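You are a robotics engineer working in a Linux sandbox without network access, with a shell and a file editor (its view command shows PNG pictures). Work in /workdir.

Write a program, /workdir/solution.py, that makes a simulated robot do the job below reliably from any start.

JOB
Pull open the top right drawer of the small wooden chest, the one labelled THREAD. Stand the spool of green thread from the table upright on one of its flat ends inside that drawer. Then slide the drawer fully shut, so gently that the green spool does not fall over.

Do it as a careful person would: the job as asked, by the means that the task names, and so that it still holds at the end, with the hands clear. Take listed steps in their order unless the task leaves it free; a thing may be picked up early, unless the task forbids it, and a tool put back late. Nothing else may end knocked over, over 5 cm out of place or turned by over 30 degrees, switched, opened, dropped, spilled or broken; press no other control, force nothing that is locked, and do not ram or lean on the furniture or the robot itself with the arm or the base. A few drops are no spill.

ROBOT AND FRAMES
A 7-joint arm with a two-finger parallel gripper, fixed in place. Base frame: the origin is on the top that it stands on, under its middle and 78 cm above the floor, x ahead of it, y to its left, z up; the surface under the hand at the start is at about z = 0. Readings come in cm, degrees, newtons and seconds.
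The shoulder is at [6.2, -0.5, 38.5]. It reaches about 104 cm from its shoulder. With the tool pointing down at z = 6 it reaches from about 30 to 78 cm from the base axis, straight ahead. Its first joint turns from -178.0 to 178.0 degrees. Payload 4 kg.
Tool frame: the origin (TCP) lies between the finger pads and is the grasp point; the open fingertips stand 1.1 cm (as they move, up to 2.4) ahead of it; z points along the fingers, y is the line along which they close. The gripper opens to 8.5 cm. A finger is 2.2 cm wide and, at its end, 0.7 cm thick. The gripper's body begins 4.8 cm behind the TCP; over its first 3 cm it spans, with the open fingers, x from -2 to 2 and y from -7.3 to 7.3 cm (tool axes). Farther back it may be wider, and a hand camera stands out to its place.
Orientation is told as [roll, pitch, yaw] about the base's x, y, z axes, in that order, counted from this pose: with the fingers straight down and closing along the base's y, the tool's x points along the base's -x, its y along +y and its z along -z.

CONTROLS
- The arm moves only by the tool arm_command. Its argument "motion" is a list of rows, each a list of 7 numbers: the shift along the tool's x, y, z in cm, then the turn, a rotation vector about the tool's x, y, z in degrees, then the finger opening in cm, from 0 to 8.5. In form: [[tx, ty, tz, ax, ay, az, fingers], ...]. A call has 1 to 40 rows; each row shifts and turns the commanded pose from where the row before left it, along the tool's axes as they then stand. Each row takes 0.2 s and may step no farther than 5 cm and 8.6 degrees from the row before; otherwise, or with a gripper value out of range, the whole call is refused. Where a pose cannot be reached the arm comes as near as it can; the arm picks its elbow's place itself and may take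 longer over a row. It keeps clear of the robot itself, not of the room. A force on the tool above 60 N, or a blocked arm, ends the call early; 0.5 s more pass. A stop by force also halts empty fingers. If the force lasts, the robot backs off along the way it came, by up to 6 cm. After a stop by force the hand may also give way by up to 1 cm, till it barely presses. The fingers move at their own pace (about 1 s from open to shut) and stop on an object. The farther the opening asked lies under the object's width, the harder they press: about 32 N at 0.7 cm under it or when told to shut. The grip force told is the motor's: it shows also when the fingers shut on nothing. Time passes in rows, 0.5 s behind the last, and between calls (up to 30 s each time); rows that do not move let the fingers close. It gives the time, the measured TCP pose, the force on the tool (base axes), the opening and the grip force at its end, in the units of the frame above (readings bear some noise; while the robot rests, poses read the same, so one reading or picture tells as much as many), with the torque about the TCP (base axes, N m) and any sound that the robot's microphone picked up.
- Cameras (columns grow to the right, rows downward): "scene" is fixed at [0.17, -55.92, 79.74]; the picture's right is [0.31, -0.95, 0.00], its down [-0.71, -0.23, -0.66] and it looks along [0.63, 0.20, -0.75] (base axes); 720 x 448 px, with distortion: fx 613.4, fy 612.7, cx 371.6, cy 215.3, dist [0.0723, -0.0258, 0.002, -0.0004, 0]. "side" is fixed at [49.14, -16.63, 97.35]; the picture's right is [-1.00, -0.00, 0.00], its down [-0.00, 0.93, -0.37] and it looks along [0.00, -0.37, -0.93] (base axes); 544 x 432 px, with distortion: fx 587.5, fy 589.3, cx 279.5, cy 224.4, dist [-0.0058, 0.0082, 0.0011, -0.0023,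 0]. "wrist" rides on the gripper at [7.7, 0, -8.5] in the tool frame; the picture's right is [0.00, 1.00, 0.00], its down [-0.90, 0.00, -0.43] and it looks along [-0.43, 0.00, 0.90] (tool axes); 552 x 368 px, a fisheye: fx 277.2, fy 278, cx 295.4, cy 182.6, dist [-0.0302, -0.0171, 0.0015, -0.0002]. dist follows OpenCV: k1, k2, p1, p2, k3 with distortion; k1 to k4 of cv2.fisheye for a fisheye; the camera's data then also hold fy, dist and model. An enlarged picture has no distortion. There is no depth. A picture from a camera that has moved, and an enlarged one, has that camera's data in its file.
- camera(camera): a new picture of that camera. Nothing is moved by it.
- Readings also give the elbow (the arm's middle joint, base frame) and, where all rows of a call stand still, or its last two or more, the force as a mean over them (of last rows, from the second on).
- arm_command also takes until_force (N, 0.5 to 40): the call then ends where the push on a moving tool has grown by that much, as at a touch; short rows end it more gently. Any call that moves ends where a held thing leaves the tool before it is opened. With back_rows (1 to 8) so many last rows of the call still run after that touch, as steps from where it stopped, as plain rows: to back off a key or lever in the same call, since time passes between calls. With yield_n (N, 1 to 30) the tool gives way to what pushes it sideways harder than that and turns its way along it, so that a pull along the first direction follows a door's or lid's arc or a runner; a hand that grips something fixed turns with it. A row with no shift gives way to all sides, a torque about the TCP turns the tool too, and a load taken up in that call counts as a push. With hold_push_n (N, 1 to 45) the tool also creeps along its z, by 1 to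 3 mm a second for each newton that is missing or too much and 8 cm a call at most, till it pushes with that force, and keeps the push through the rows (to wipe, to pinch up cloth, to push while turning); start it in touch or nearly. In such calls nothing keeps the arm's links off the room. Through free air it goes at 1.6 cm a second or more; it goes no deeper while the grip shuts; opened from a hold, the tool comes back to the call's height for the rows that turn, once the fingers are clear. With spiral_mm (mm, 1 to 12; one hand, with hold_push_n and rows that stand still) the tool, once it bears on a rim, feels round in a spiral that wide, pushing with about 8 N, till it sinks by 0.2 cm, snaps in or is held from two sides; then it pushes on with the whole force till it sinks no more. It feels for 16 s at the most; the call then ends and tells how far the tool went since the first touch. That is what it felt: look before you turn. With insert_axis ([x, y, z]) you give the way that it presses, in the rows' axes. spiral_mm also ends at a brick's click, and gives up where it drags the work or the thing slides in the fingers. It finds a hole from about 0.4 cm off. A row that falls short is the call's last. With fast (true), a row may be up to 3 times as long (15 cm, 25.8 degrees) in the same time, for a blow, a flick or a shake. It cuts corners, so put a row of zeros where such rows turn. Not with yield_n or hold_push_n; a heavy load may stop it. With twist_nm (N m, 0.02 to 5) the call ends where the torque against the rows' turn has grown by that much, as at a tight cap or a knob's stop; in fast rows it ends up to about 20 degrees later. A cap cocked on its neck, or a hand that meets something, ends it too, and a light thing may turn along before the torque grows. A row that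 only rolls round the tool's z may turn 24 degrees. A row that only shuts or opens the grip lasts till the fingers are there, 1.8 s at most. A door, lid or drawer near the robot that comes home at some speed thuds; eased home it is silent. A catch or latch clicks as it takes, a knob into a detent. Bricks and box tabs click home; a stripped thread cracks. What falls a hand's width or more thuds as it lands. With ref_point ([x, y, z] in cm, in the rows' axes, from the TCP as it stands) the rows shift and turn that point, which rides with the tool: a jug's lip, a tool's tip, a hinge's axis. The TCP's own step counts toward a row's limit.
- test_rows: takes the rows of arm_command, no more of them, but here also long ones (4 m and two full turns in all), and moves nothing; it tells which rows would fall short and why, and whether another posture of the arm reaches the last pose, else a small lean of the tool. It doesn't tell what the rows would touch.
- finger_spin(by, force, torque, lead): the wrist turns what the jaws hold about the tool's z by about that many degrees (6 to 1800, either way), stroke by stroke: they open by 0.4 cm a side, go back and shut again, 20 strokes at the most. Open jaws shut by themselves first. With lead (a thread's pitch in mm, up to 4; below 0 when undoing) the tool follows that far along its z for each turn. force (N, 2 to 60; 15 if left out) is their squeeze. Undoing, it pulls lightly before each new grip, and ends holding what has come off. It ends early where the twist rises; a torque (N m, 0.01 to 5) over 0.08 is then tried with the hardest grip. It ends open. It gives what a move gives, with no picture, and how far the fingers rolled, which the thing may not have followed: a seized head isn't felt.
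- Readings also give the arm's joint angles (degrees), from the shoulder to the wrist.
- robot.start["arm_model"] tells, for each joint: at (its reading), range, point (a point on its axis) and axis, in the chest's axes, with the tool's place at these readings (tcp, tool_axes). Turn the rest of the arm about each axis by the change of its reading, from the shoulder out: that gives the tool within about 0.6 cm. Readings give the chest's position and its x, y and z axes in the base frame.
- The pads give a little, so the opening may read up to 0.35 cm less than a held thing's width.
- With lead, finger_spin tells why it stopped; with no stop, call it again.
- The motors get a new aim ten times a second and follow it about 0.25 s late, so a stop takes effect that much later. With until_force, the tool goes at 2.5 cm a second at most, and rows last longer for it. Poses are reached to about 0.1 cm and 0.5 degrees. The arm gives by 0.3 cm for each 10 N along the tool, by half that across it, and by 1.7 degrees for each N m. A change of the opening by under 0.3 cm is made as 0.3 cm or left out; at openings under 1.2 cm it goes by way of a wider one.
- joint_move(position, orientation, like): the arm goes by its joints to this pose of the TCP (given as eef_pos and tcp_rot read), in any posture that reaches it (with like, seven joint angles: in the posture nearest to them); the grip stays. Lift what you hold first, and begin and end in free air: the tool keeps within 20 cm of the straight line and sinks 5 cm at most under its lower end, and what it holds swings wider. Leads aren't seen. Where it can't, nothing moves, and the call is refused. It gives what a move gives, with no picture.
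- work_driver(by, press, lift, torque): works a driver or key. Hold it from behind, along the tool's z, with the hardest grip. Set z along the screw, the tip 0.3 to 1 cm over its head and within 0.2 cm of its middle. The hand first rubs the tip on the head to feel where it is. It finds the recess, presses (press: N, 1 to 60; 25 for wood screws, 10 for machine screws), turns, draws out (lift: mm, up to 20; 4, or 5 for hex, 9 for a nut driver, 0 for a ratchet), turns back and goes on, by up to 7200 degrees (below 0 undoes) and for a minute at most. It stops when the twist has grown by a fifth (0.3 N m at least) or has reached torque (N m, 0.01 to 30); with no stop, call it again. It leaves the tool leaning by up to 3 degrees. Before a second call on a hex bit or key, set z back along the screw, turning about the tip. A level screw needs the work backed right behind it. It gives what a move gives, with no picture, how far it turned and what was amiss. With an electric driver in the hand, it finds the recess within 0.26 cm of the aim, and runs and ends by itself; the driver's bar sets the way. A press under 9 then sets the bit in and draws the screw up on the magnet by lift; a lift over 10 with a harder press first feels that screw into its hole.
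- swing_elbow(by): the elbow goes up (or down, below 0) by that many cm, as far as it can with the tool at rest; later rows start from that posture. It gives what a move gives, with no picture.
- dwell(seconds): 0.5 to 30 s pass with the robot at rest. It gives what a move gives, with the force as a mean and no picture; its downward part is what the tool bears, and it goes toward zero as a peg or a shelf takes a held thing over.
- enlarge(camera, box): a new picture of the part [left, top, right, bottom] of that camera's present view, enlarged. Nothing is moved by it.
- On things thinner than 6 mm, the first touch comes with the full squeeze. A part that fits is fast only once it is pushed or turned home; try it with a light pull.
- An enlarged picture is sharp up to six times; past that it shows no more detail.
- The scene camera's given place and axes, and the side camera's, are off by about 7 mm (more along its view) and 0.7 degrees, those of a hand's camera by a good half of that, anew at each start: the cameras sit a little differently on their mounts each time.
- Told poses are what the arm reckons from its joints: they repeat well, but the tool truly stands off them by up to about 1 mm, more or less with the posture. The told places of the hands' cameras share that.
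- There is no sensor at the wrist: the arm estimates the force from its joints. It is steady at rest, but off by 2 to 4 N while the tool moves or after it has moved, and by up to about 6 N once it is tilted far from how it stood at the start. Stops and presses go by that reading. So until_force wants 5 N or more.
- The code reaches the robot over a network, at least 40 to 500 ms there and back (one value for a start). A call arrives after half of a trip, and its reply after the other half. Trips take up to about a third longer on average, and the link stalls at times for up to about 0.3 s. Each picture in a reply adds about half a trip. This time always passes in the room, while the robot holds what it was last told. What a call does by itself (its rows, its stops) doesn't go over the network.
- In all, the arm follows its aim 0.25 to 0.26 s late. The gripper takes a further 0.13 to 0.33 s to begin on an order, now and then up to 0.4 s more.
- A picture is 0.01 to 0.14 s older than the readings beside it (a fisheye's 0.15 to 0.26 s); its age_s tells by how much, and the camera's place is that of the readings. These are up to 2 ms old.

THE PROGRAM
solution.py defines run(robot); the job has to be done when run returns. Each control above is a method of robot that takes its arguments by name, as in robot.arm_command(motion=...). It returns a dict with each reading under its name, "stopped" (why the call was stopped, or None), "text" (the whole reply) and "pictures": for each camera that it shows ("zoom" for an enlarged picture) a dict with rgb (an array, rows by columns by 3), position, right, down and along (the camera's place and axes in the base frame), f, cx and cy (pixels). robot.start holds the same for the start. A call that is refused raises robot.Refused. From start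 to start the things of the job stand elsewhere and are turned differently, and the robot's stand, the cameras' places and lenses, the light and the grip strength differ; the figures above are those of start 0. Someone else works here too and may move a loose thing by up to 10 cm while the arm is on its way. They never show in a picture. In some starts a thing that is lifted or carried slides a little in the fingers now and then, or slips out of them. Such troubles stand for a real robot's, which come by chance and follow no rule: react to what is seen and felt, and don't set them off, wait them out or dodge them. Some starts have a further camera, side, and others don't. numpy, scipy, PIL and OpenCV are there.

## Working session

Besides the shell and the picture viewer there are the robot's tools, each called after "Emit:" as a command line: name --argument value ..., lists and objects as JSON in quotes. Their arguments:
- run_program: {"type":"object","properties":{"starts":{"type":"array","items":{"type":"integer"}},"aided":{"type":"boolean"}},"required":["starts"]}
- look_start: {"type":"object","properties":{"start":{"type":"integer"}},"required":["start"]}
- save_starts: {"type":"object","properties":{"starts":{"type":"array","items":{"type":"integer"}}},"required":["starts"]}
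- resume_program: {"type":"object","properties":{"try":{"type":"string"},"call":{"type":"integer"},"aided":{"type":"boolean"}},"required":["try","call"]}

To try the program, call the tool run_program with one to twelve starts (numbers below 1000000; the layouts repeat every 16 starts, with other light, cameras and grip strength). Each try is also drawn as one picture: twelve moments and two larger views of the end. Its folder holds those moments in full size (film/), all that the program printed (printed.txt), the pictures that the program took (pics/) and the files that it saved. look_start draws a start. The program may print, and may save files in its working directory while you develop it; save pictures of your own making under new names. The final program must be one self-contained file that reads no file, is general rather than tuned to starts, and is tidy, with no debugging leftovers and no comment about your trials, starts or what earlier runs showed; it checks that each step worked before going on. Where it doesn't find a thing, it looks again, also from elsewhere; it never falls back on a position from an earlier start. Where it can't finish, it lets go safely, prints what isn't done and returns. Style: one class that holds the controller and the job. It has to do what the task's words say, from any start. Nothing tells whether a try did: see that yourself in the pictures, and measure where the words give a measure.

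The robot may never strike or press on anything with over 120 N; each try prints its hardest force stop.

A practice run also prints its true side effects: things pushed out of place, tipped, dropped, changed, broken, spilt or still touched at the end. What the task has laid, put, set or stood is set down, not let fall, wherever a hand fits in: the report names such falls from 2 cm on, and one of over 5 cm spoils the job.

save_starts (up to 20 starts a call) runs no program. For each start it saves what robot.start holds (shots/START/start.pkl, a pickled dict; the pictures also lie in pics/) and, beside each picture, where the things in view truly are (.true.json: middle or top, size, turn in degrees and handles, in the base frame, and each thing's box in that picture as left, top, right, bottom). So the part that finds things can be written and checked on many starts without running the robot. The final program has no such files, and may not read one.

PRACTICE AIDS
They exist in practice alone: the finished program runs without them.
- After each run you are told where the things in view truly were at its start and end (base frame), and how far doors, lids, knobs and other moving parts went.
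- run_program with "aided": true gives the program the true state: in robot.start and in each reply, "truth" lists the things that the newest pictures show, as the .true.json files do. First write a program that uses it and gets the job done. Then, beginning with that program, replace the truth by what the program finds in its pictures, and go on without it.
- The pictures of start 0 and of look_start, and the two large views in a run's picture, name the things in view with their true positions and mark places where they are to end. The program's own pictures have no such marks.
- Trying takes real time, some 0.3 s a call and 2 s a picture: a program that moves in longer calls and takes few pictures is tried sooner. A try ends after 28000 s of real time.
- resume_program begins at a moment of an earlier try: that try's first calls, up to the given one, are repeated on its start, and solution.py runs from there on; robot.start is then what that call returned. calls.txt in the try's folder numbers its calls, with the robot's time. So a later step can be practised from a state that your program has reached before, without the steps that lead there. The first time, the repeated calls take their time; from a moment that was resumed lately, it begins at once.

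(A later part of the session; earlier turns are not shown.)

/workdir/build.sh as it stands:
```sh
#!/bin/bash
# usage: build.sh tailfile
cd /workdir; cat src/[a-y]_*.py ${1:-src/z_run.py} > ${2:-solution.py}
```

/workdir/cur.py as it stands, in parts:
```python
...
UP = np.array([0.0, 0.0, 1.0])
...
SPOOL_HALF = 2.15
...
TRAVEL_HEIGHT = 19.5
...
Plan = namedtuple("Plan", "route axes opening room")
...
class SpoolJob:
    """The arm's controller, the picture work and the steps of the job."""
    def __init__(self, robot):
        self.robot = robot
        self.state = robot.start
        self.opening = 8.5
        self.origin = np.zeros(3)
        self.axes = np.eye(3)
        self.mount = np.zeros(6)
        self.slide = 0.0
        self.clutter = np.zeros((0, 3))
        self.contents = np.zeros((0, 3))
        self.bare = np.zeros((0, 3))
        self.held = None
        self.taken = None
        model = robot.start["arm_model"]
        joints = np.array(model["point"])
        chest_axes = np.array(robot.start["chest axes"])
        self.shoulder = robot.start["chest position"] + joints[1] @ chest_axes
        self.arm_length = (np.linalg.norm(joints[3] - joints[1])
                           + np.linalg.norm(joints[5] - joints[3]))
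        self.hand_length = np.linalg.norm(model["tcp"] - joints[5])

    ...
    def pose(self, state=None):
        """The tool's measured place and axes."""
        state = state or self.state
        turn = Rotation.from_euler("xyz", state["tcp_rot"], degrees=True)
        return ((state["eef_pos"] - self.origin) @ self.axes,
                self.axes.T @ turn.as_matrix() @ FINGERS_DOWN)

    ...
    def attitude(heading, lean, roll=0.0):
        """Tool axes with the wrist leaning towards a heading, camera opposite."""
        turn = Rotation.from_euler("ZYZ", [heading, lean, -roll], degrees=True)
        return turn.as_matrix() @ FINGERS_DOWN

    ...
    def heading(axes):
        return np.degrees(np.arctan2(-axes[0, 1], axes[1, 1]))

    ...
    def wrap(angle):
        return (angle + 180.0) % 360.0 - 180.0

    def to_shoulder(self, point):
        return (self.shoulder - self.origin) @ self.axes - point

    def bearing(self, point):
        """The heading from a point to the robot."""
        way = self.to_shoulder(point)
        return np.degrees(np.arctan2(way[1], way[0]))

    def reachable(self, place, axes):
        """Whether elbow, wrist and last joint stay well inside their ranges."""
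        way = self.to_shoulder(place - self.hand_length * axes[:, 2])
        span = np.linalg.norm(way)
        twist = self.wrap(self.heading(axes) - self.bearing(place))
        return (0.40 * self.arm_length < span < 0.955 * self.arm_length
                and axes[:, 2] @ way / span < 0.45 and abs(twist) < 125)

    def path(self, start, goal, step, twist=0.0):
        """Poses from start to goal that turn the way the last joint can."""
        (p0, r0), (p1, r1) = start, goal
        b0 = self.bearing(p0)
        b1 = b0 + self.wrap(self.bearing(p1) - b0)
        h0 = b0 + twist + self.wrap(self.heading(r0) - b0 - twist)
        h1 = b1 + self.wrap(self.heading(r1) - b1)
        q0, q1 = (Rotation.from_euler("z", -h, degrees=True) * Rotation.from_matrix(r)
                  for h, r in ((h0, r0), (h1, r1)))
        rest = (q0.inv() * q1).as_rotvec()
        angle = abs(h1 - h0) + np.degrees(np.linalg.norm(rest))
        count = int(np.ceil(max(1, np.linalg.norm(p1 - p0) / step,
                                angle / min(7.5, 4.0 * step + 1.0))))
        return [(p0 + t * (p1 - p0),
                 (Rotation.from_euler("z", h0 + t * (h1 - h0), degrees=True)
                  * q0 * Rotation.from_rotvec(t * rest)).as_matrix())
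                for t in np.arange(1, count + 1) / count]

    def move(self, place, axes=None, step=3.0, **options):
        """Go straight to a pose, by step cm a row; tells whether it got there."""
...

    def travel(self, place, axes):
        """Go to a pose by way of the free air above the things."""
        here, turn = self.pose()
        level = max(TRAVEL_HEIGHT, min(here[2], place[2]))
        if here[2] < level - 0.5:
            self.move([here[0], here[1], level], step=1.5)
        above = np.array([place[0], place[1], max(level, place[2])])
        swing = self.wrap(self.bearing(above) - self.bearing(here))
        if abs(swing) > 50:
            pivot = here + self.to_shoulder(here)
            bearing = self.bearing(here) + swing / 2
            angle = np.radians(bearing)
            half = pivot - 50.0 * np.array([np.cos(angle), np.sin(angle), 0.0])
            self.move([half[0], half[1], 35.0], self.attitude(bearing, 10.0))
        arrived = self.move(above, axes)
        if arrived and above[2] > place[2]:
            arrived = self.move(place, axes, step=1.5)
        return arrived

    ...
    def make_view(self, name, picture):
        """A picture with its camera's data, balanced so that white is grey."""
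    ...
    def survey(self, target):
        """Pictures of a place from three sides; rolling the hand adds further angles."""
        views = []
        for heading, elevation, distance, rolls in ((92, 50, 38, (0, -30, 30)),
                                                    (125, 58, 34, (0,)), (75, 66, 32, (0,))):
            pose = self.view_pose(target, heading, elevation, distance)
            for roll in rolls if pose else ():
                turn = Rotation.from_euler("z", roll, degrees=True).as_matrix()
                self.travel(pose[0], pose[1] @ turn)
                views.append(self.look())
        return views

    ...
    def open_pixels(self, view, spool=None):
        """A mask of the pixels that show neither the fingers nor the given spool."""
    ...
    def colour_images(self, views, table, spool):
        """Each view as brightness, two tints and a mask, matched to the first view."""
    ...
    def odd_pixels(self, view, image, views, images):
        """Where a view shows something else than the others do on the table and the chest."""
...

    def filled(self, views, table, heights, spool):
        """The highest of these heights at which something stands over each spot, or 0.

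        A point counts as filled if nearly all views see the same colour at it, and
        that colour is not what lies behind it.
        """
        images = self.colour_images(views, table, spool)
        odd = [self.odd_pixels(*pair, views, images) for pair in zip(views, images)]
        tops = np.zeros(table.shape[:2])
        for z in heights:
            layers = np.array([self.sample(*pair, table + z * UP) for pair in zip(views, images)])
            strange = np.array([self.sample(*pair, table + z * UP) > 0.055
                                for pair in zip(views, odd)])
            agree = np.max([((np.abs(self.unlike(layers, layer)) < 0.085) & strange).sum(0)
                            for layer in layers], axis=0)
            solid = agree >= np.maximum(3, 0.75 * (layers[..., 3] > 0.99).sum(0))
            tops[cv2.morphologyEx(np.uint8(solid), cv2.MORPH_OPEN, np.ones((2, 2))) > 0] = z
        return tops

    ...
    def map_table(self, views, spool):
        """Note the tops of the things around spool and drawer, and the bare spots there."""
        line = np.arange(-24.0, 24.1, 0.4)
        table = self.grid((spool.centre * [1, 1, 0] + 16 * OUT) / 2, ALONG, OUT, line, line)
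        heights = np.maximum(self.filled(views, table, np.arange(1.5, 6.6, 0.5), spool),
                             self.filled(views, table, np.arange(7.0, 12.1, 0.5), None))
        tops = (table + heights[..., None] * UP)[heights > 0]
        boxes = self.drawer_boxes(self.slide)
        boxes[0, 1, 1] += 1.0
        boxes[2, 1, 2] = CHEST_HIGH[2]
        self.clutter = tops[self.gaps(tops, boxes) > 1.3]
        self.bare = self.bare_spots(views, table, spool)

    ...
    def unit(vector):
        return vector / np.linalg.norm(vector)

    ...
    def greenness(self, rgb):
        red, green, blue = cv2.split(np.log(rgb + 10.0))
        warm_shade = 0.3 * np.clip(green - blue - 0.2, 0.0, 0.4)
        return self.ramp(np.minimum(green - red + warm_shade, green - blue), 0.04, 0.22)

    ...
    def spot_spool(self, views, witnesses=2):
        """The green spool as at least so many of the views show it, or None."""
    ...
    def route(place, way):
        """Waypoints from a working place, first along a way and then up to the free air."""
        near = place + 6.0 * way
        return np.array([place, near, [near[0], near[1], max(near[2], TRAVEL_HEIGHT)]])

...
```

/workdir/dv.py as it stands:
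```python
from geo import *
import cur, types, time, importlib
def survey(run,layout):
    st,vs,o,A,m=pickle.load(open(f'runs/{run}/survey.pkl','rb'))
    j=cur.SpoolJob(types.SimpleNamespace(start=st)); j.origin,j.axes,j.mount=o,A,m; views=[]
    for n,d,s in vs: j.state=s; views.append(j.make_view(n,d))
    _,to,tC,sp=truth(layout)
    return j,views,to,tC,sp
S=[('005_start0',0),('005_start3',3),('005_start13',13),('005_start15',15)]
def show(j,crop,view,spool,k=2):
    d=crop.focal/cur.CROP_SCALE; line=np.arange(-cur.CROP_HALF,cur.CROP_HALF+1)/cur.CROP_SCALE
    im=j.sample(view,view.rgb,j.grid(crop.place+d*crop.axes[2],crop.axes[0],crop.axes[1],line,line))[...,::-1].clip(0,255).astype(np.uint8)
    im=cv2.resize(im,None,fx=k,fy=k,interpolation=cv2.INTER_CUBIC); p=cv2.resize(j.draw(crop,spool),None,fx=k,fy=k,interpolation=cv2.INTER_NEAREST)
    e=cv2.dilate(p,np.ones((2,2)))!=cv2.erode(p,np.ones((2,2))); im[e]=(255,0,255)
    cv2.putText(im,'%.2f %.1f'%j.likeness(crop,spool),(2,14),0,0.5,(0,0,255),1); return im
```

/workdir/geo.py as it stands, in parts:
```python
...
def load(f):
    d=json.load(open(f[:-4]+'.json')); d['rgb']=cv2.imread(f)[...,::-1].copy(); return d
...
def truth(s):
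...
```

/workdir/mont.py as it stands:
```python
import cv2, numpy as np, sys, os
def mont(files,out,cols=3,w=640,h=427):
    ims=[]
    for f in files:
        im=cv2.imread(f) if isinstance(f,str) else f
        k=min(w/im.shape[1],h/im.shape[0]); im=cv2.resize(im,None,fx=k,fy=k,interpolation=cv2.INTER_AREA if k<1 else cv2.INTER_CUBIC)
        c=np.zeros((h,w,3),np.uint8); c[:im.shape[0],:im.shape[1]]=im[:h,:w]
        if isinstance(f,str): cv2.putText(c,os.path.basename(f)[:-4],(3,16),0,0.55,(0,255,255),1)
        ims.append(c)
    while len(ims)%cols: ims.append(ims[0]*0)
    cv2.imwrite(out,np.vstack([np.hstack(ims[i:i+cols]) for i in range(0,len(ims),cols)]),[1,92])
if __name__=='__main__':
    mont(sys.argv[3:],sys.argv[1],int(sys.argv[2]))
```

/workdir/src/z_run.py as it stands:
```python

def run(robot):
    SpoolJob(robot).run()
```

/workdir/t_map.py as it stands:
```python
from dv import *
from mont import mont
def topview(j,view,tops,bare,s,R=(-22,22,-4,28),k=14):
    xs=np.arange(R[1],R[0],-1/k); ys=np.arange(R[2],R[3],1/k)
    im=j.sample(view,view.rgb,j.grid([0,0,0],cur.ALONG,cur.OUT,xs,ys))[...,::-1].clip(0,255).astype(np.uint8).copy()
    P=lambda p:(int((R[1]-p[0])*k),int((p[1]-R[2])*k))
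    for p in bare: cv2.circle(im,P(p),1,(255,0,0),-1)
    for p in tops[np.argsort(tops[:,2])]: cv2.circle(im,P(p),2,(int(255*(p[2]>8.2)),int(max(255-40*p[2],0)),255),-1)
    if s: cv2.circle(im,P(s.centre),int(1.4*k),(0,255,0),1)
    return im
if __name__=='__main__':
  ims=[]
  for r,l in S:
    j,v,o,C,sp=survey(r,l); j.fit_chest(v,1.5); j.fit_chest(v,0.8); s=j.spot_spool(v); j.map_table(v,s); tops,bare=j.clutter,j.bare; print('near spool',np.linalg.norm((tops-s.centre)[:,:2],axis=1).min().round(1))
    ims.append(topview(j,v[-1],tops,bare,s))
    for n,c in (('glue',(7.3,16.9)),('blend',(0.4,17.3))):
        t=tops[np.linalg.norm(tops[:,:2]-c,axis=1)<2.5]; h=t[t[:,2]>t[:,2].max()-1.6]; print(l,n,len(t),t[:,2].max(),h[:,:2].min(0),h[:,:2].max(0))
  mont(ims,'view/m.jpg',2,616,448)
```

View /workdir/runs/006_start1/film.png

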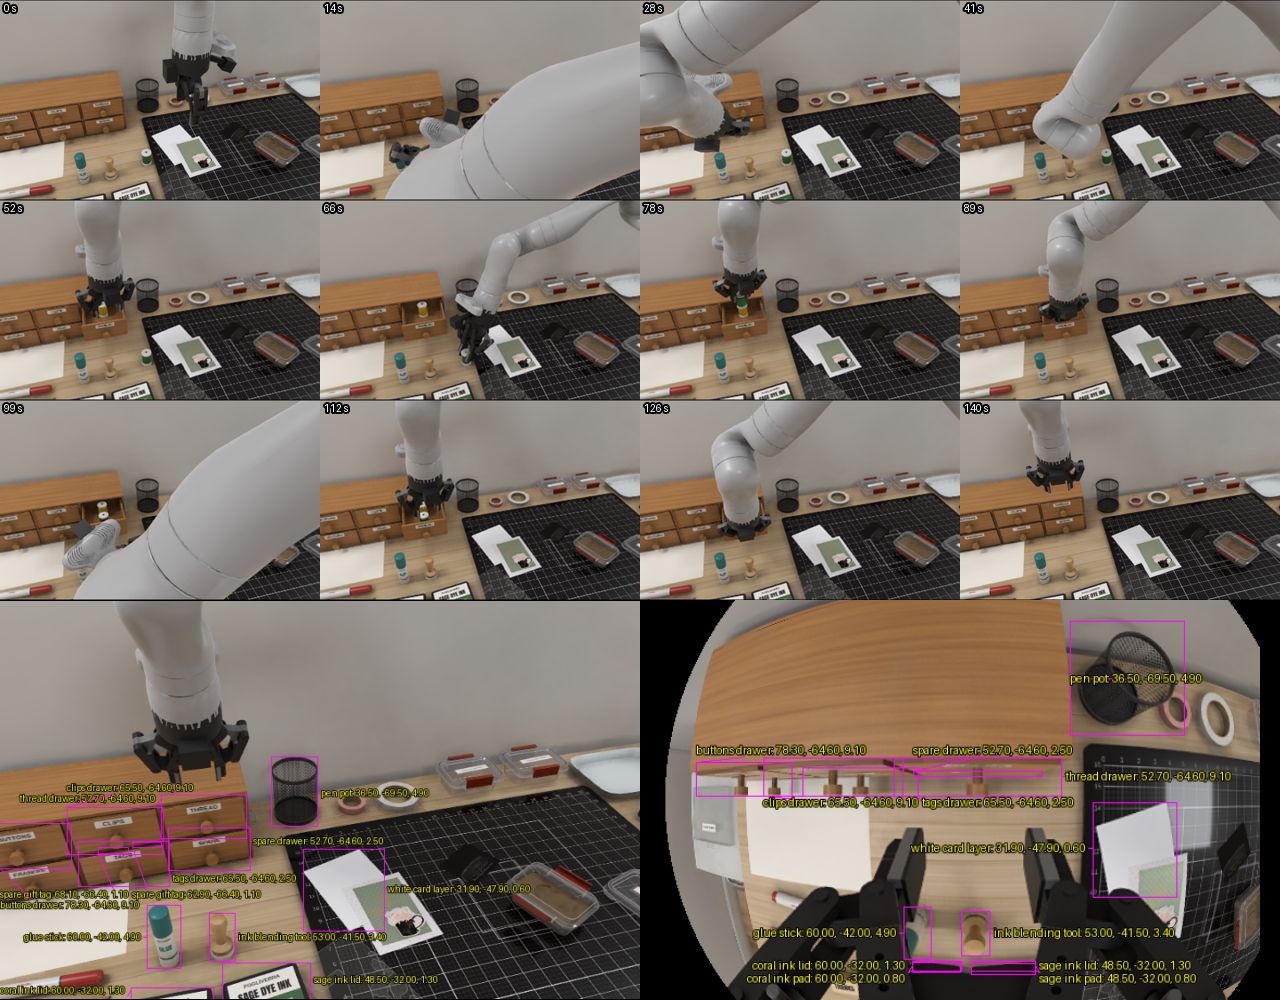

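```bash
cd /workdir; cut -c1-170 runs/006_start15/log.txt | grep -v "map_table\|spot_spool" | tail -24; cat > dv2.py <<'E'
from geo import *
import cur, types, time
from mont import mont
from dv import show
from t_map import topview
def loadrun(run):
    st,vs,o,A,m,cl,bare,cont=pickle.load(open(f'runs/{run}/views.pkl','rb'))
    j=cur.SpoolJob(types.SimpleNamespace(start=st)); j.origin,j.axes,j.mount=o,A,m; views=[]
    for n,d,s,sl,h in vs: j.state=s; v=j.make_view(n,d); v.slide=sl; v.held=h; views.append(v)
    j.clutter,j.bare,j.contents=cl,bare,cont
    return j,views
def fmt(j,r): return r and 'Plan(%s head %.0f lean %.0f way %s op %.1f room %.2f)'%(r.route[0],j.heading(r.axes),np.degrees(np.arcsin(r.axes[2,0])),(r.route[1]-r.route[0])/6,r.opening,r.room)
E
python3 - <<'E'
from dv2 import *
for r in ('006_start1','006_start15'):
    j,v=loadrun(r)
    for k,x in list(enumerate(v))[:20 if r[-2:]=='t1' else 12]:
        p,R=j.pose(x.state); print(k,p,'twist %.0f lean %.0f'%(j.wrap(j.heading(R)-j.bearing(p)),np.degrees(np.arcsin(R[2,0]))),np.array(x.state['joint angles']).round(),np.array(x.state['elbow']).round())
E
```

```text
241s pick -> False  cpu0.0 # 46 # 47 # 48 # 49 # 50
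258s plan_grasp -> Plan([ 9.85 12.06  4.44] head -94 lean 12 way [0. 0. 1.] op 5.0 room 2.00)  cpu0.5
258s plan_grasp -> None  cpu0.4
   move [ 9.85 12.06 19.5 ] at [ 7.33 16.08 19.95] {} None F[0.5 2.4 0.3] w5.05 
268s pick -> False  cpu0.0 # 51 # 52 # 53 # 54 # 55
285s plan_grasp -> Plan([ 9.87 12.14  4.45] head 116 lean 0 way [0. 0. 1.] op 5.0 room 0.61)  cpu0.9
285s plan_grasp -> None  cpu0.4 # 56
295s track_spool -> Spool(centre=([ 9.87, 12.14,  2.15]), axis=([0., 0., 1.]))  cpu0.1 # 57
300s track_spool -> Spool(centre=([ 9.82, 12.19,  2.15]), axis=([0., 0., 1.]))  cpu0.1 # 58
303s track_spool -> Spool(centre=([ 9.82, 12.19,  2.15]), axis=([0., 0., 1.]))  cpu0.1 # 59
312s still_held -> True Spool(centre=([0.03, 0.  , 2.28]), axis=([ 0., -0., -1.])) cpu0.1
312s pick -> True  cpu0.3
312s plan_on_table -> Plan([-9.46 17.3   4.43] head 78 lean -0 way [0. 0. 1.] op 4.2 room 2.00)  cpu0.2 # 60
316s still_held -> True Spool(centre=([0.03, 0.  , 2.28]), axis=([ 0., -0., -1.])) cpu0.1
   move [-9.46 17.3   3.53] at [-9.37 17.31  4.43] {'until_force': 6} stopped in row 17: the force on the tool changed by as much as was asked; the commanded pose now lie
328s touch_down -> None [-9.37 17.31  4.43] cpu0.0
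336s release -> [-9.36 17.27  2.15]  cpu0.0 # 61 # 62 # 63 # 64 # 65
351s plan_grasp -> Plan([-9.85 17.02  4.32] head -148 lean 40 way [0. 0. 1.] op 5.0 room 1.95)  cpu0.6
351s plan_grasp -> Plan([-9.78 17.14  4.39] head -163 lean 26 way [0. 0. 1.] op 5.0 room 1.33)  cpu0.5
351s knob_plan -> Plan([ 0.    3.06 11.01] head 90 lean 45 way [0.   0.71 0.71] op 4.5 room 1.20)  cpu0.0 # 66
376s measure_slide -> True 9.99 cpu0.0 # 67
382s map_drawer -> None 67 [ -1.5  -11.49  12.  ] [ 1.5  -9.09 12.  ] cpu0.0
   move [-9.78 17.14 19.5 ] at [-9.16 16.77 19.5 ] {} None F[1.  3.2 0.3] w5.05 
388s pick -> False  cpu0.0
0 [ 2.83 26.28 22.8 ] twist -55 lean 57 [   3.   50.   17.   99.   69.   47. -137.] [38.  1. 66.]
1 [-0.17 29.92 20.82] twist -57 lean 52 [   4.   47.   15.  105.   68.   44. -139.] [37.  2. 67.]
2 [-0.21 29.85 20.76] twist -37 lean 43 [   1.   47.   11.  105.   70.   47. -111.] [37.  0. 67.]
3 [-0.17 29.85 20.79] twist -76 lean 43 [   8.   48.   21.  105.   64.   41. -167.] [37.  4. 66.]
4 [-9.53 21.88 20.43] twist -11 lean 44 [ -49.   36.  -14.  131.  146.   35. -158.] [ 22. -19.  73.]
5 [ 4.33 21.15 20.82] twist -69 lean 36 [ -24.   53.   -8.   72.   49.   63. -112.] [ 37. -14.  64.]
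6 [ 0.02 17.23 15.35] twist -49 lean 45 [ -19.   53.    7.   94.   73.   38. -131.] [ 38. -11.  64.]
7 [-1.13 11.76 19.19] twist -34 lean 17 [-53.  52. -25.  74.  41.  51. -65.] [ 25. -27.  65.]
8 [-10.39  15.28  19.51] twist 75 lean 26 [-96.  70. -72.  81.  45.  60.  54.] [  1. -39.  54.]
9 [-10.26  15.11  10.43] twist 75 lean 26 [-95.  77. -68.  83.  52.  53.  54.] [  2. -41.  48.]
10 [-10.26  15.1    4.49] twist 75 lean 26 [-94.  82. -64.  81.  54.  48.  56.] [  2. -42.  45.]
11 [-10.33  15.4   19.5 ] twist 75 lean 26 [-96.  70. -73.  82.  46.  60.  54.] [  1. -39.  54.]
12 [-0.02  5.36 19.52] twist -30 lean 26 [-51.  53. -18.  71.  45.  43. -66.] [ 27. -27.  64.]
13 [-0.81 30.49 20.73] twist -57 lean 52 [   6.   47.   16.  107.   68.   44. -141.] [37.  3. 67.]
14 [-0.76 30.47 20.8 ] twist -37 lean 43 [   2.   46.   11.  106.   71.   47. -112.] [37.  0. 68.]
15 [-0.77 30.42 20.79] twist -76 lean 43 [   9.   47.   21.  107.   65.   41. -169.] [37.  4. 67.]
16 [-10.16  22.56  20.44] twist -11 lean 44 [ -48.   35.  -14.  133.  147.   35. -160.] [ 22. -18.  73.]
17 [ 3.68 21.77 20.82] twist -69 lean 36 [ -25.   52.  -11.   75.   52.   62. -115.] [ 36. -15.  64.]
18 [-1.07 11.76 19.25] twist -35 lean 17 [-55.  53. -29.  73.  44.  52. -67.] [ 24. -28.  64.]
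19 [ 0.03  5.2  16.99] twist -41 lean 25 [-49.  58. -18.  65.  46.  50. -76.] [ 29. -27.  61.]
0 [ 5.2  25.54 22.71] twist -65 lean 57 [ 73.  54. -33.  99. -97. -86.  30.] [16. 32. 63.]
1 [-0.46 30.51 20.89] twist -66 lean 52 [  75.   52.  -37.  111. -100.  -84.   20.] [15. 31. 65.]
2 [-0.52 30.57 20.77] twist -46 lean 43 [ 74.  52. -39. 111. -99. -85.  49.] [16. 32. 64.]
3 [-0.47 30.58 20.77] twist -85 lean 43 [  76.   51.  -35.  112. -101.  -82.  -10.] [14. 31. 65.]
4 [-8.01 19.86 23.22] twist -17 lean 34 [ 31.  28. -39. 133. -75. -33.  55.] [23.  9. 76.]
5 [ 3.99 21.85 20.78] twist -76 lean 36 [  62.   50.  -33.   89. -116.  -74.   44.] [22. 28. 66.]
6 [-0.74 30.51 20.87] twist -65 lean 52 [  63.   63.  -59.  112.  -91. -103.   17.] [24. 33. 58.]
7 [-0.78 30.4  20.79] twist -46 lean 43 [ 66.  59. -53. 111. -94. -97.  48.] [21. 32. 60.]
8 [-0.79 30.44 20.84] twist -85 lean 43 [ 67.  58. -51. 112. -95. -95. -12.] [21. 32. 61.]
9 [-8.3  19.77 23.19] twist -16 lean 34 [ 14.  40. -66. 134. -77. -52.  61.] [32.  6. 71.]
10 [ 3.68 21.76 20.81] twist -76 lean 36 [  53.   57.  -51.   89. -105.  -86.   39.] [28. 27. 62.]
11 [-0.75 30.4  20.89] twist -65 lean 52 [  62.   65.  -62.  112.  -90. -106.   17.] [24. 33. 57.]
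```

```bash
cd /workdir; python3 - <<'E'
from dv import *
for l in range(16):
    st,o,C,sp=truth(l); p=np.array(st['eef_pos']); print(l,np.array(st['joint angles']).round(),p.round(),st['tcp_rot'],'chest frame',((p-o)@C).round(),'base',(-o@C).round())
for r,l in S:
    j,v,o,C,sp=survey(r,l)
    print(l,[np.array(x.state['joint angles'])[2:].round().astype(int).tolist() for x in (v[0],v[4],v[5])])
E
cut -c1-140 runs/006_start15/calls.txt | head -5
```

```text
0 [  24.   43.   47.   82.  -32.   69. -153.] [59. -2. 26.] [0.0, 0.0, 0.0] chest frame [ 7. 56. 26.] base [-53.  57.   0.]
1 [ -48.   29.    4.   99.   -3.   52. -126.] [ 34. -35.  25.] [0.0, 0.1, 0.0] chest frame [-18.  22.  25.] base [-53.  57.   0.]
2 [-79.  21.   6.  95.  -2.  64. -94.] [ 11. -43.  33.] [-0.1, 0.0, 0.1] chest frame [-14.  29.  33.] base [-53.  52.   0.]
3 [-77.  23.   8.  95.  -4.  62. -93.] [ 11. -44.  31.] [0.0, 0.0, 0.0] chest frame [-19.  34.  31.] base [-58.  57.   0.]
4 [  22.   44.   49.   82.  -34.   70. -149.] [59. -4. 26.] [0.0, 0.0, 0.0] chest frame [11. 48. 26.] base [-48.  52.   0.]
5 [-96.  29.   4.  83.  -2.  68. -79.] [ -2. -49.  33.] [0.0, 0.0, 0.0] chest frame [-19.  16.  33.] base [-53.  52.   0.]
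6 [-107.   36.    5.   80.   -3.   64.  -68.] [-12. -50.  28.] [-0.1, 0.0, 0.0] chest frame [-26.   9.  28.] base [-53.  52.   0.]
7 [-122.   34.    5.   88.   -3.   58.  -52.] [-23. -41.  26.] [0.0, 0.1, 0.0] chest frame [-45.  12.  26.] base [-58.  57.   0.]
8 [-91.  30.   5.  87.  -3.  64. -84.] [  3. -49.  30.] [0.1, 0.0, -0.1] chest frame [-50.   8.  30.] base [-53.  57.   0.]
9 [-90.  24.   4.  90.  -2.  65. -86.] [  4. -46.  33.] [0.0, 0.0, -0.1] chest frame [-48.  11.  33.] base [-53.  57.   0.]
10 [-74.  29.  10.  88.  -5.  64. -95.] [ 14. -48.  31.] [0.0, -0.2, -0.2] chest frame [-33.   5.  31.] base [-48.  52.   0.]
11 [-95.  40.  18.  78. -13.  63. -66.] [ -8. -53.  25.] [0.0, 0.0, 0.0] chest frame [-26.   9.  25.] base [-58.  52.   0.]
12 [-92.  27.   4.  88.  -2.  64. -83.] [  2. -48.  31.] [0.0, 0.0, 0.0] chest frame [-23.  20.  31.] base [-58.  52.   0.]
13 [ -73.   26.    1.   97.   -0.   57. -106.] [ 19. -43.  28.] [0.0, 0.0, 0.0] chest frame [-29.   9.  28.] base [-48.  52.   0.]
14 [ -67.   26.    5.   89.   -2.   65. -108.] [ 22. -44.  32.] [-0.1, 0.0, 0.0] chest frame [-26.   8.  32.] base [-48.  52.   0.]
15 [ -8.  28. -44.  99.  22.  62. 137.] [45. 16. 30.] [0.0, 0.0, 0.0] chest frame [-27.   7.  30.] base [-43.  52.   0.]
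0 [[56, 99, 22, 25, -101], [66, 135, 42, -44, -75], [23, 75, 22, 51, -97]]
3 [[27, 67, 43, 52, -109], [74, 121, 55, -45, -100], [31, 50, 8, 63, -86]]
13 [[6, 110, 75, 55, -149], [86, 133, 77, -51, -102], [22, 89, 28, 46, -106]]
15 [[-34, 100, -96, -87, 29], [-39, 135, -71, -34, 50], [-32, 90, -115, -73, 42]]
1 8.3 s arm_command
2 8.5 s camera
3 10.4 s arm_command
4 10.6 s camera
5 13.0 s arm_command
```

```bash
cd /workdir; python3 - <<'E'
s=open('src/a_head.py').read()
s=s.replace('''        self.arm_length = (np.linalg.norm(joints[3] - joints[1])
                           + np.linalg.norm(joints[5] - joints[3]))
''','''        self.upper_arm = np.linalg.norm(joints[3] - joints[1])
        self.forearm = np.linalg.norm(joints[5] - joints[3])
''')
open('src/a_head.py','w').write(s)
s=open('src/b_motion.py').read()
a=s.index('    def reachable'); b=s.index('    def path')
s=s[:a]+'''    def posture(self, place, axes):
        """The arm's stretch (1 when straight) and its three wrist angles, elbow up."""
        way = -self.to_shoulder(place - self.hand_length * axes[:, 2])
        span = np.linalg.norm(way)
        side = self.unit(np.cross(UP, way))
        cosine = (self.forearm ** 2 + span ** 2 - self.upper_arm ** 2) / (2 * self.forearm * span)
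        forearm = Rotation.from_rotvec(side * np.arccos(np.clip(cosine, -1, 1))).apply(way / span)
        hinge = np.cross(forearm, axes[:, 2])
        angles = np.arctan2([hinge @ np.cross(forearm, side), np.linalg.norm(hinge), hinge @ axes[:, 0]],
                            [hinge @ side, forearm @ axes[:, 2], hinge @ axes[:, 1]])
        return span / (self.upper_arm + self.forearm), *np.degrees(angles)

    def reachable(self, place, axes):
        """Whether the joints stay well inside their ranges and the wrist stays bent."""
        stretch, roll, bend, twist = self.posture(place, axes)
        return (0.40 < stretch < 0.955 and abs(roll) < 135 and 16 < bend < 105 and abs(twist) < 155)

'''+s[b:]
open('src/b_motion.py','w').write(s)
E
./build.sh empty.py cur.py; python3 - <<'E'
from dv2 import *
for r in ('006_start1','006_start15'):
    j,v=loadrun(r)
    for k,x in list(enumerate(v))[:20] if r[-2:]=='t1' else list(enumerate(v))[:6]+list(enumerate(v))[56:61]:
        p,R=j.pose(x.state); print(k,np.array(j.posture(p,R)).round(2),np.array(x.state['joint angles'])[2:].round())
E
```

```text
0 [  0.67 -77.35  58.   -39.68] [  17.   99.   69.   47. -137.]
1 [  0.63 -74.46  54.13 -37.12] [  15.  105.   68.   44. -139.]
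2 [  0.63 -74.55  53.92 -66.73] [  11.  105.   70.   47. -111.]
3 [  0.63 -74.85  54.23  -6.55] [  21.  105.   64.   41. -167.]
4 [   0.43 -155.42   30.81   -8.5 ] [ -14.  131.  146.   35. -158.]
5 [  0.81 -42.65  60.44 -70.92] [  -8.   72.   49.   63. -112.]
6 [  0.69 -76.63  42.32 -47.87] [   7.   94.   73.   38. -131.]
7 [   0.8   -15.79   44.63 -130.28] [-25.  74.  41.  51. -65.]
8 [ 0.76 32.49 54.99 70.86] [-72.  81.  45.  60.  54.]
9 [ 0.75 37.09 45.97 63.45] [-68.  83.  52.  53.  54.]
10 [ 0.75 40.85 42.27 58.35] [-64.  81.  54.  48.  56.]
11 [ 0.75 32.93 54.3  70.21] [-73.  82.  46.  60.  54.]
12 [   0.82  -25.38   37.85 -125.8 ] [-18.  71.  45.  43. -66.]
13 [  0.62 -75.19  54.4  -35.13] [  16.  107.   68.   44. -141.]
14 [  0.62 -74.77  53.95 -65.41] [  11.  106.   71.   47. -112.]
15 [  0.62 -75.3   54.06  -5.36] [  21.  107.   65.   41. -169.]
16 [   0.42 -155.05   31.53   -8.3 ] [ -14.  133.  147.   35. -160.]
17 [  0.8  -43.26  58.75 -69.45] [ -11.   75.   52.   62. -115.]
18 [   0.8   -15.41   44.58 -130.47] [-29.  73.  44.  52. -67.]
19 [   0.85  -27.24   44.7  -113.51] [-18.  65.  46.  50. -76.]
0 [  0.66 -67.82  64.49 -36.32] [-33.  99. -97. -86.  30.]
1 [  0.58 -65.7   59.08 -28.8 ] [ -37.  111. -100.  -84.   20.]
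2 [  0.58 -66.24  58.76 -58.17] [-39. 111. -99. -85.  49.]
3 [  0.58 -66.25  58.61   1.53] [ -35.  112. -101.  -82.  -10.]
4 [   0.42 -115.22   16.    -41.48] [-39. 133. -75. -33.  55.]
5 [  0.72 -43.1   58.78 -57.02] [ -33.   89. -116.  -74.   44.]
56 [   0.89    0.15   68.34 -150.28] [ -71.   56. -116.  -85.  121.]
57 [   0.87    0.1    58.27 -150.19] [ -68.   59. -112.  -77.  118.]
58 [   0.87    0.11   52.64 -150.15] [ -66.   60. -109.  -73.  117.]
59 [   0.89   -0.04   68.68 -150.18] [ -71.   56. -116.  -86.  121.]
60 [   0.64    0.16   42.92 -119.92] [ -71.  102. -120.  -67.   69.]
```

```bash
cd /workdir; python3 - <<'E'
s=open('src/b_motion.py').read()
s=s.replace('''        angles = np.arctan2([hinge @ np.cross(forearm, side), np.linalg.norm(hinge), hinge @ axes[:, 0]],
                            [hinge @ side, forearm @ axes[:, 2], hinge @ axes[:, 1]])
''','''        sines = [hinge @ np.cross(side, forearm), np.linalg.norm(hinge), hinge @ axes[:, 0]]
        angles = np.arctan2(sines, [hinge @ side, forearm @ axes[:, 2], -hinge @ axes[:, 1]])
''')
a=s.index('    def travel')
s=s[:a]+'''    def detour(self, goal):
        """A more upright pose to pass through, if the wrist would flip on the direct way."""
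        def smooth(poses):
            postures = np.array([self.posture(*pose) for pose in poses])
            return ((postures[:, 0] < 0.98) & (np.abs(postures[:, 1]) < 150)
                    & (postures[:, 2] > 13)).all()

        start, twist = self.pose(), self.state["joint angles"][6]
        direct = self.path(start, goal, 3.0, twist)
        if smooth(direct):
            return None
        for lean, share in product((15, 0, -15), (0.5, 0.75, 0.25, 1.0, 0.0)):
            place, axes = direct[round(share * (len(direct) - 1))]
            via = (place, self.attitude(self.heading(axes), lean))
            if smooth(self.path(start, via, 3.0, twist) + self.path(via, goal, 3.0)):
                return via
        return None

    def open_air(self, bearing):
        """A place well above the table, at half the arm's reach from the shoulder."""
        pivot = self.to_shoulder(np.zeros(3)) * [1, 1, 0]
        return pivot + 52.0 * self.attitude(bearing, 90)[:, 2] + 36.0 * UP

    def unflip(self):
        """Bring a flipped wrist back to its usual posture, in the open air."""
        bearing = self.bearing(np.zeros(3))
        self.move(self.open_air(bearing), self.attitude(bearing, 30))
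        x, y, _ = self.state["eef_pos"]
        like = [float(np.degrees(np.arctan2(y, x))), 25.0, 0.0, 100.0, 0.0, 25.0, 0.0]
        try:
            self.state = self.robot.joint_move(position=list(self.state["eef_pos"]), like=like,
                                               orientation=list(self.state["tcp_rot"]))
        except self.robot.Refused:
            print("The wrist stays in its other posture.")

    def travel(self, place, axes):
        """Go to a pose by way of the free air above the things; tells whether it got there."""
        here = self.pose()[0]
        level = max(TRAVEL_HEIGHT, min(here[2], place[2]))
        if here[2] < level - 0.5:
            self.move([here[0], here[1], level], step=1.5)
        if self.state["joint angles"][5] < -10 and not self.held:
            self.unflip()
        above = np.array([place[0], place[1], max(level, place[2])])
        bearing = self.bearing(self.pose()[0])
        swing = self.wrap(self.bearing(above) - bearing)
        if abs(swing) > 50:
            self.move(self.open_air(bearing + swing / 2), self.attitude(bearing + swing / 2, 10))
        if via := self.detour((above, axes)):
            self.move(*via)
        arrived = self.move(above, axes)
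        if arrived and above[2] > place[2]:
            arrived = self.move(place, axes, step=1.5)
        return arrived

'''
open('src/b_motion.py','w').write(s)
s=open('src/c_cam.py').read()
s=s.replace("(0, -30, 30))","(0, -35, 15))")
open('src/c_cam.py','w').write(s)
s=open('src/e_room.py').read()
s=s.replace('''    def filled(self, views, table, heights, spool):
        """The highest of these heights at which something stands over each spot, or 0.

        A point counts as filled if nearly all views see the same colour at it, and
        that colour is not what lies behind it.
        """
        images = self.colour_images(views, table, spool)
        odd = [self.odd_pixels(*pair, views, images) for pair in zip(views, images)]
''','''    def filled(self, views, table, heights, spool):
        """The highest of these heights at which something stands over each spot, or 0.

        A point counts as filled if nearly all views see the same colour at it, and
        that colour is neither the spool's nor that of what lies behind it. Points
        well above the spool may hide it, so for them it is not masked out.
        """
        images = self.colour_images(views, table, spool if heights[0] < 2 * SPOOL_HALF else None)
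        odd = [self.odd_pixels(*pair, views, images) for pair in zip(views, images)]
        for view, image, gaps in zip(views, images, odd):
            own = (self.greenness(view.rgb) > 0.6) | (np.abs(image[..., 1:3]).max(2) < 0.15)
            gaps[own & (self.open_pixels(view, spool) == 0)] = 0.0
''')
s=s.replace("np.arange(7.0, 12.1, 0.5), None))","np.arange(7.0, 12.1, 0.5), spool))")
open('src/e_room.py','w').write(s)
E
./build.sh empty.py cur.py; python3 t_map.py; python3 - <<'E'
from dv2 import *
ims=[]
for r,sets in (('006_start1',((0,6),(13,18))),('006_start15',((0,6),(6,11),(21,26),(61,66)))):
    j,v=loadrun(r)
    for a,b in sets:
        j.slide=v[a+1].slide; s=j.spot_spool(v[a:b]); j.map_table(v[a:b],s); print(r,s.centre,np.linalg.norm((j.clutter-s.centre)[:,:2],axis=1).min().round(1))
        ims.append(topview(j,v[b-1],j.clutter,j.bare,s))
mont(ims,'view/m.jpg',3,616,448)
E
```

```text
near spool 9.1
0 glue 48 11.0 [ 6.66 16.6 ] [ 9.06 18.2 ]
0 blend 57 8.5 [-0.14 17.4 ] [ 1.46 19.  ]
near spool 9.2
3 glue 44 11.0 [ 6.83 16.3 ] [ 8.83 18.3 ]
3 blend 58 9.0 [ 0.03 17.5 ] [ 1.23 19.1 ]
near spool 3.5
13 glue 56 11.0 [ 6.55 16.23] [ 8.95 18.23]
13 blend 51 8.5 [-0.25 17.03] [ 1.35 19.03]
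near spool 4.1
15 glue 45 11.0 [ 6.92 16.48] [ 8.52 18.48]
15 blend 52 8.0 [-0.28 16.88] [ 1.32 18.88]
006_start1 [-10.11  15.42   2.15] 8.8
006_start1 [-0.    5.13  9.85] 2.8
006_start15 [ 9.84 12.16  2.15] 4.1
006_start15 [ 9.75 12.29  2.5 ] 3.7
006_start15 [ 9.82 12.16  2.15] 4.1
006_start15 [-9.55 17.21  2.15] 6.8
```

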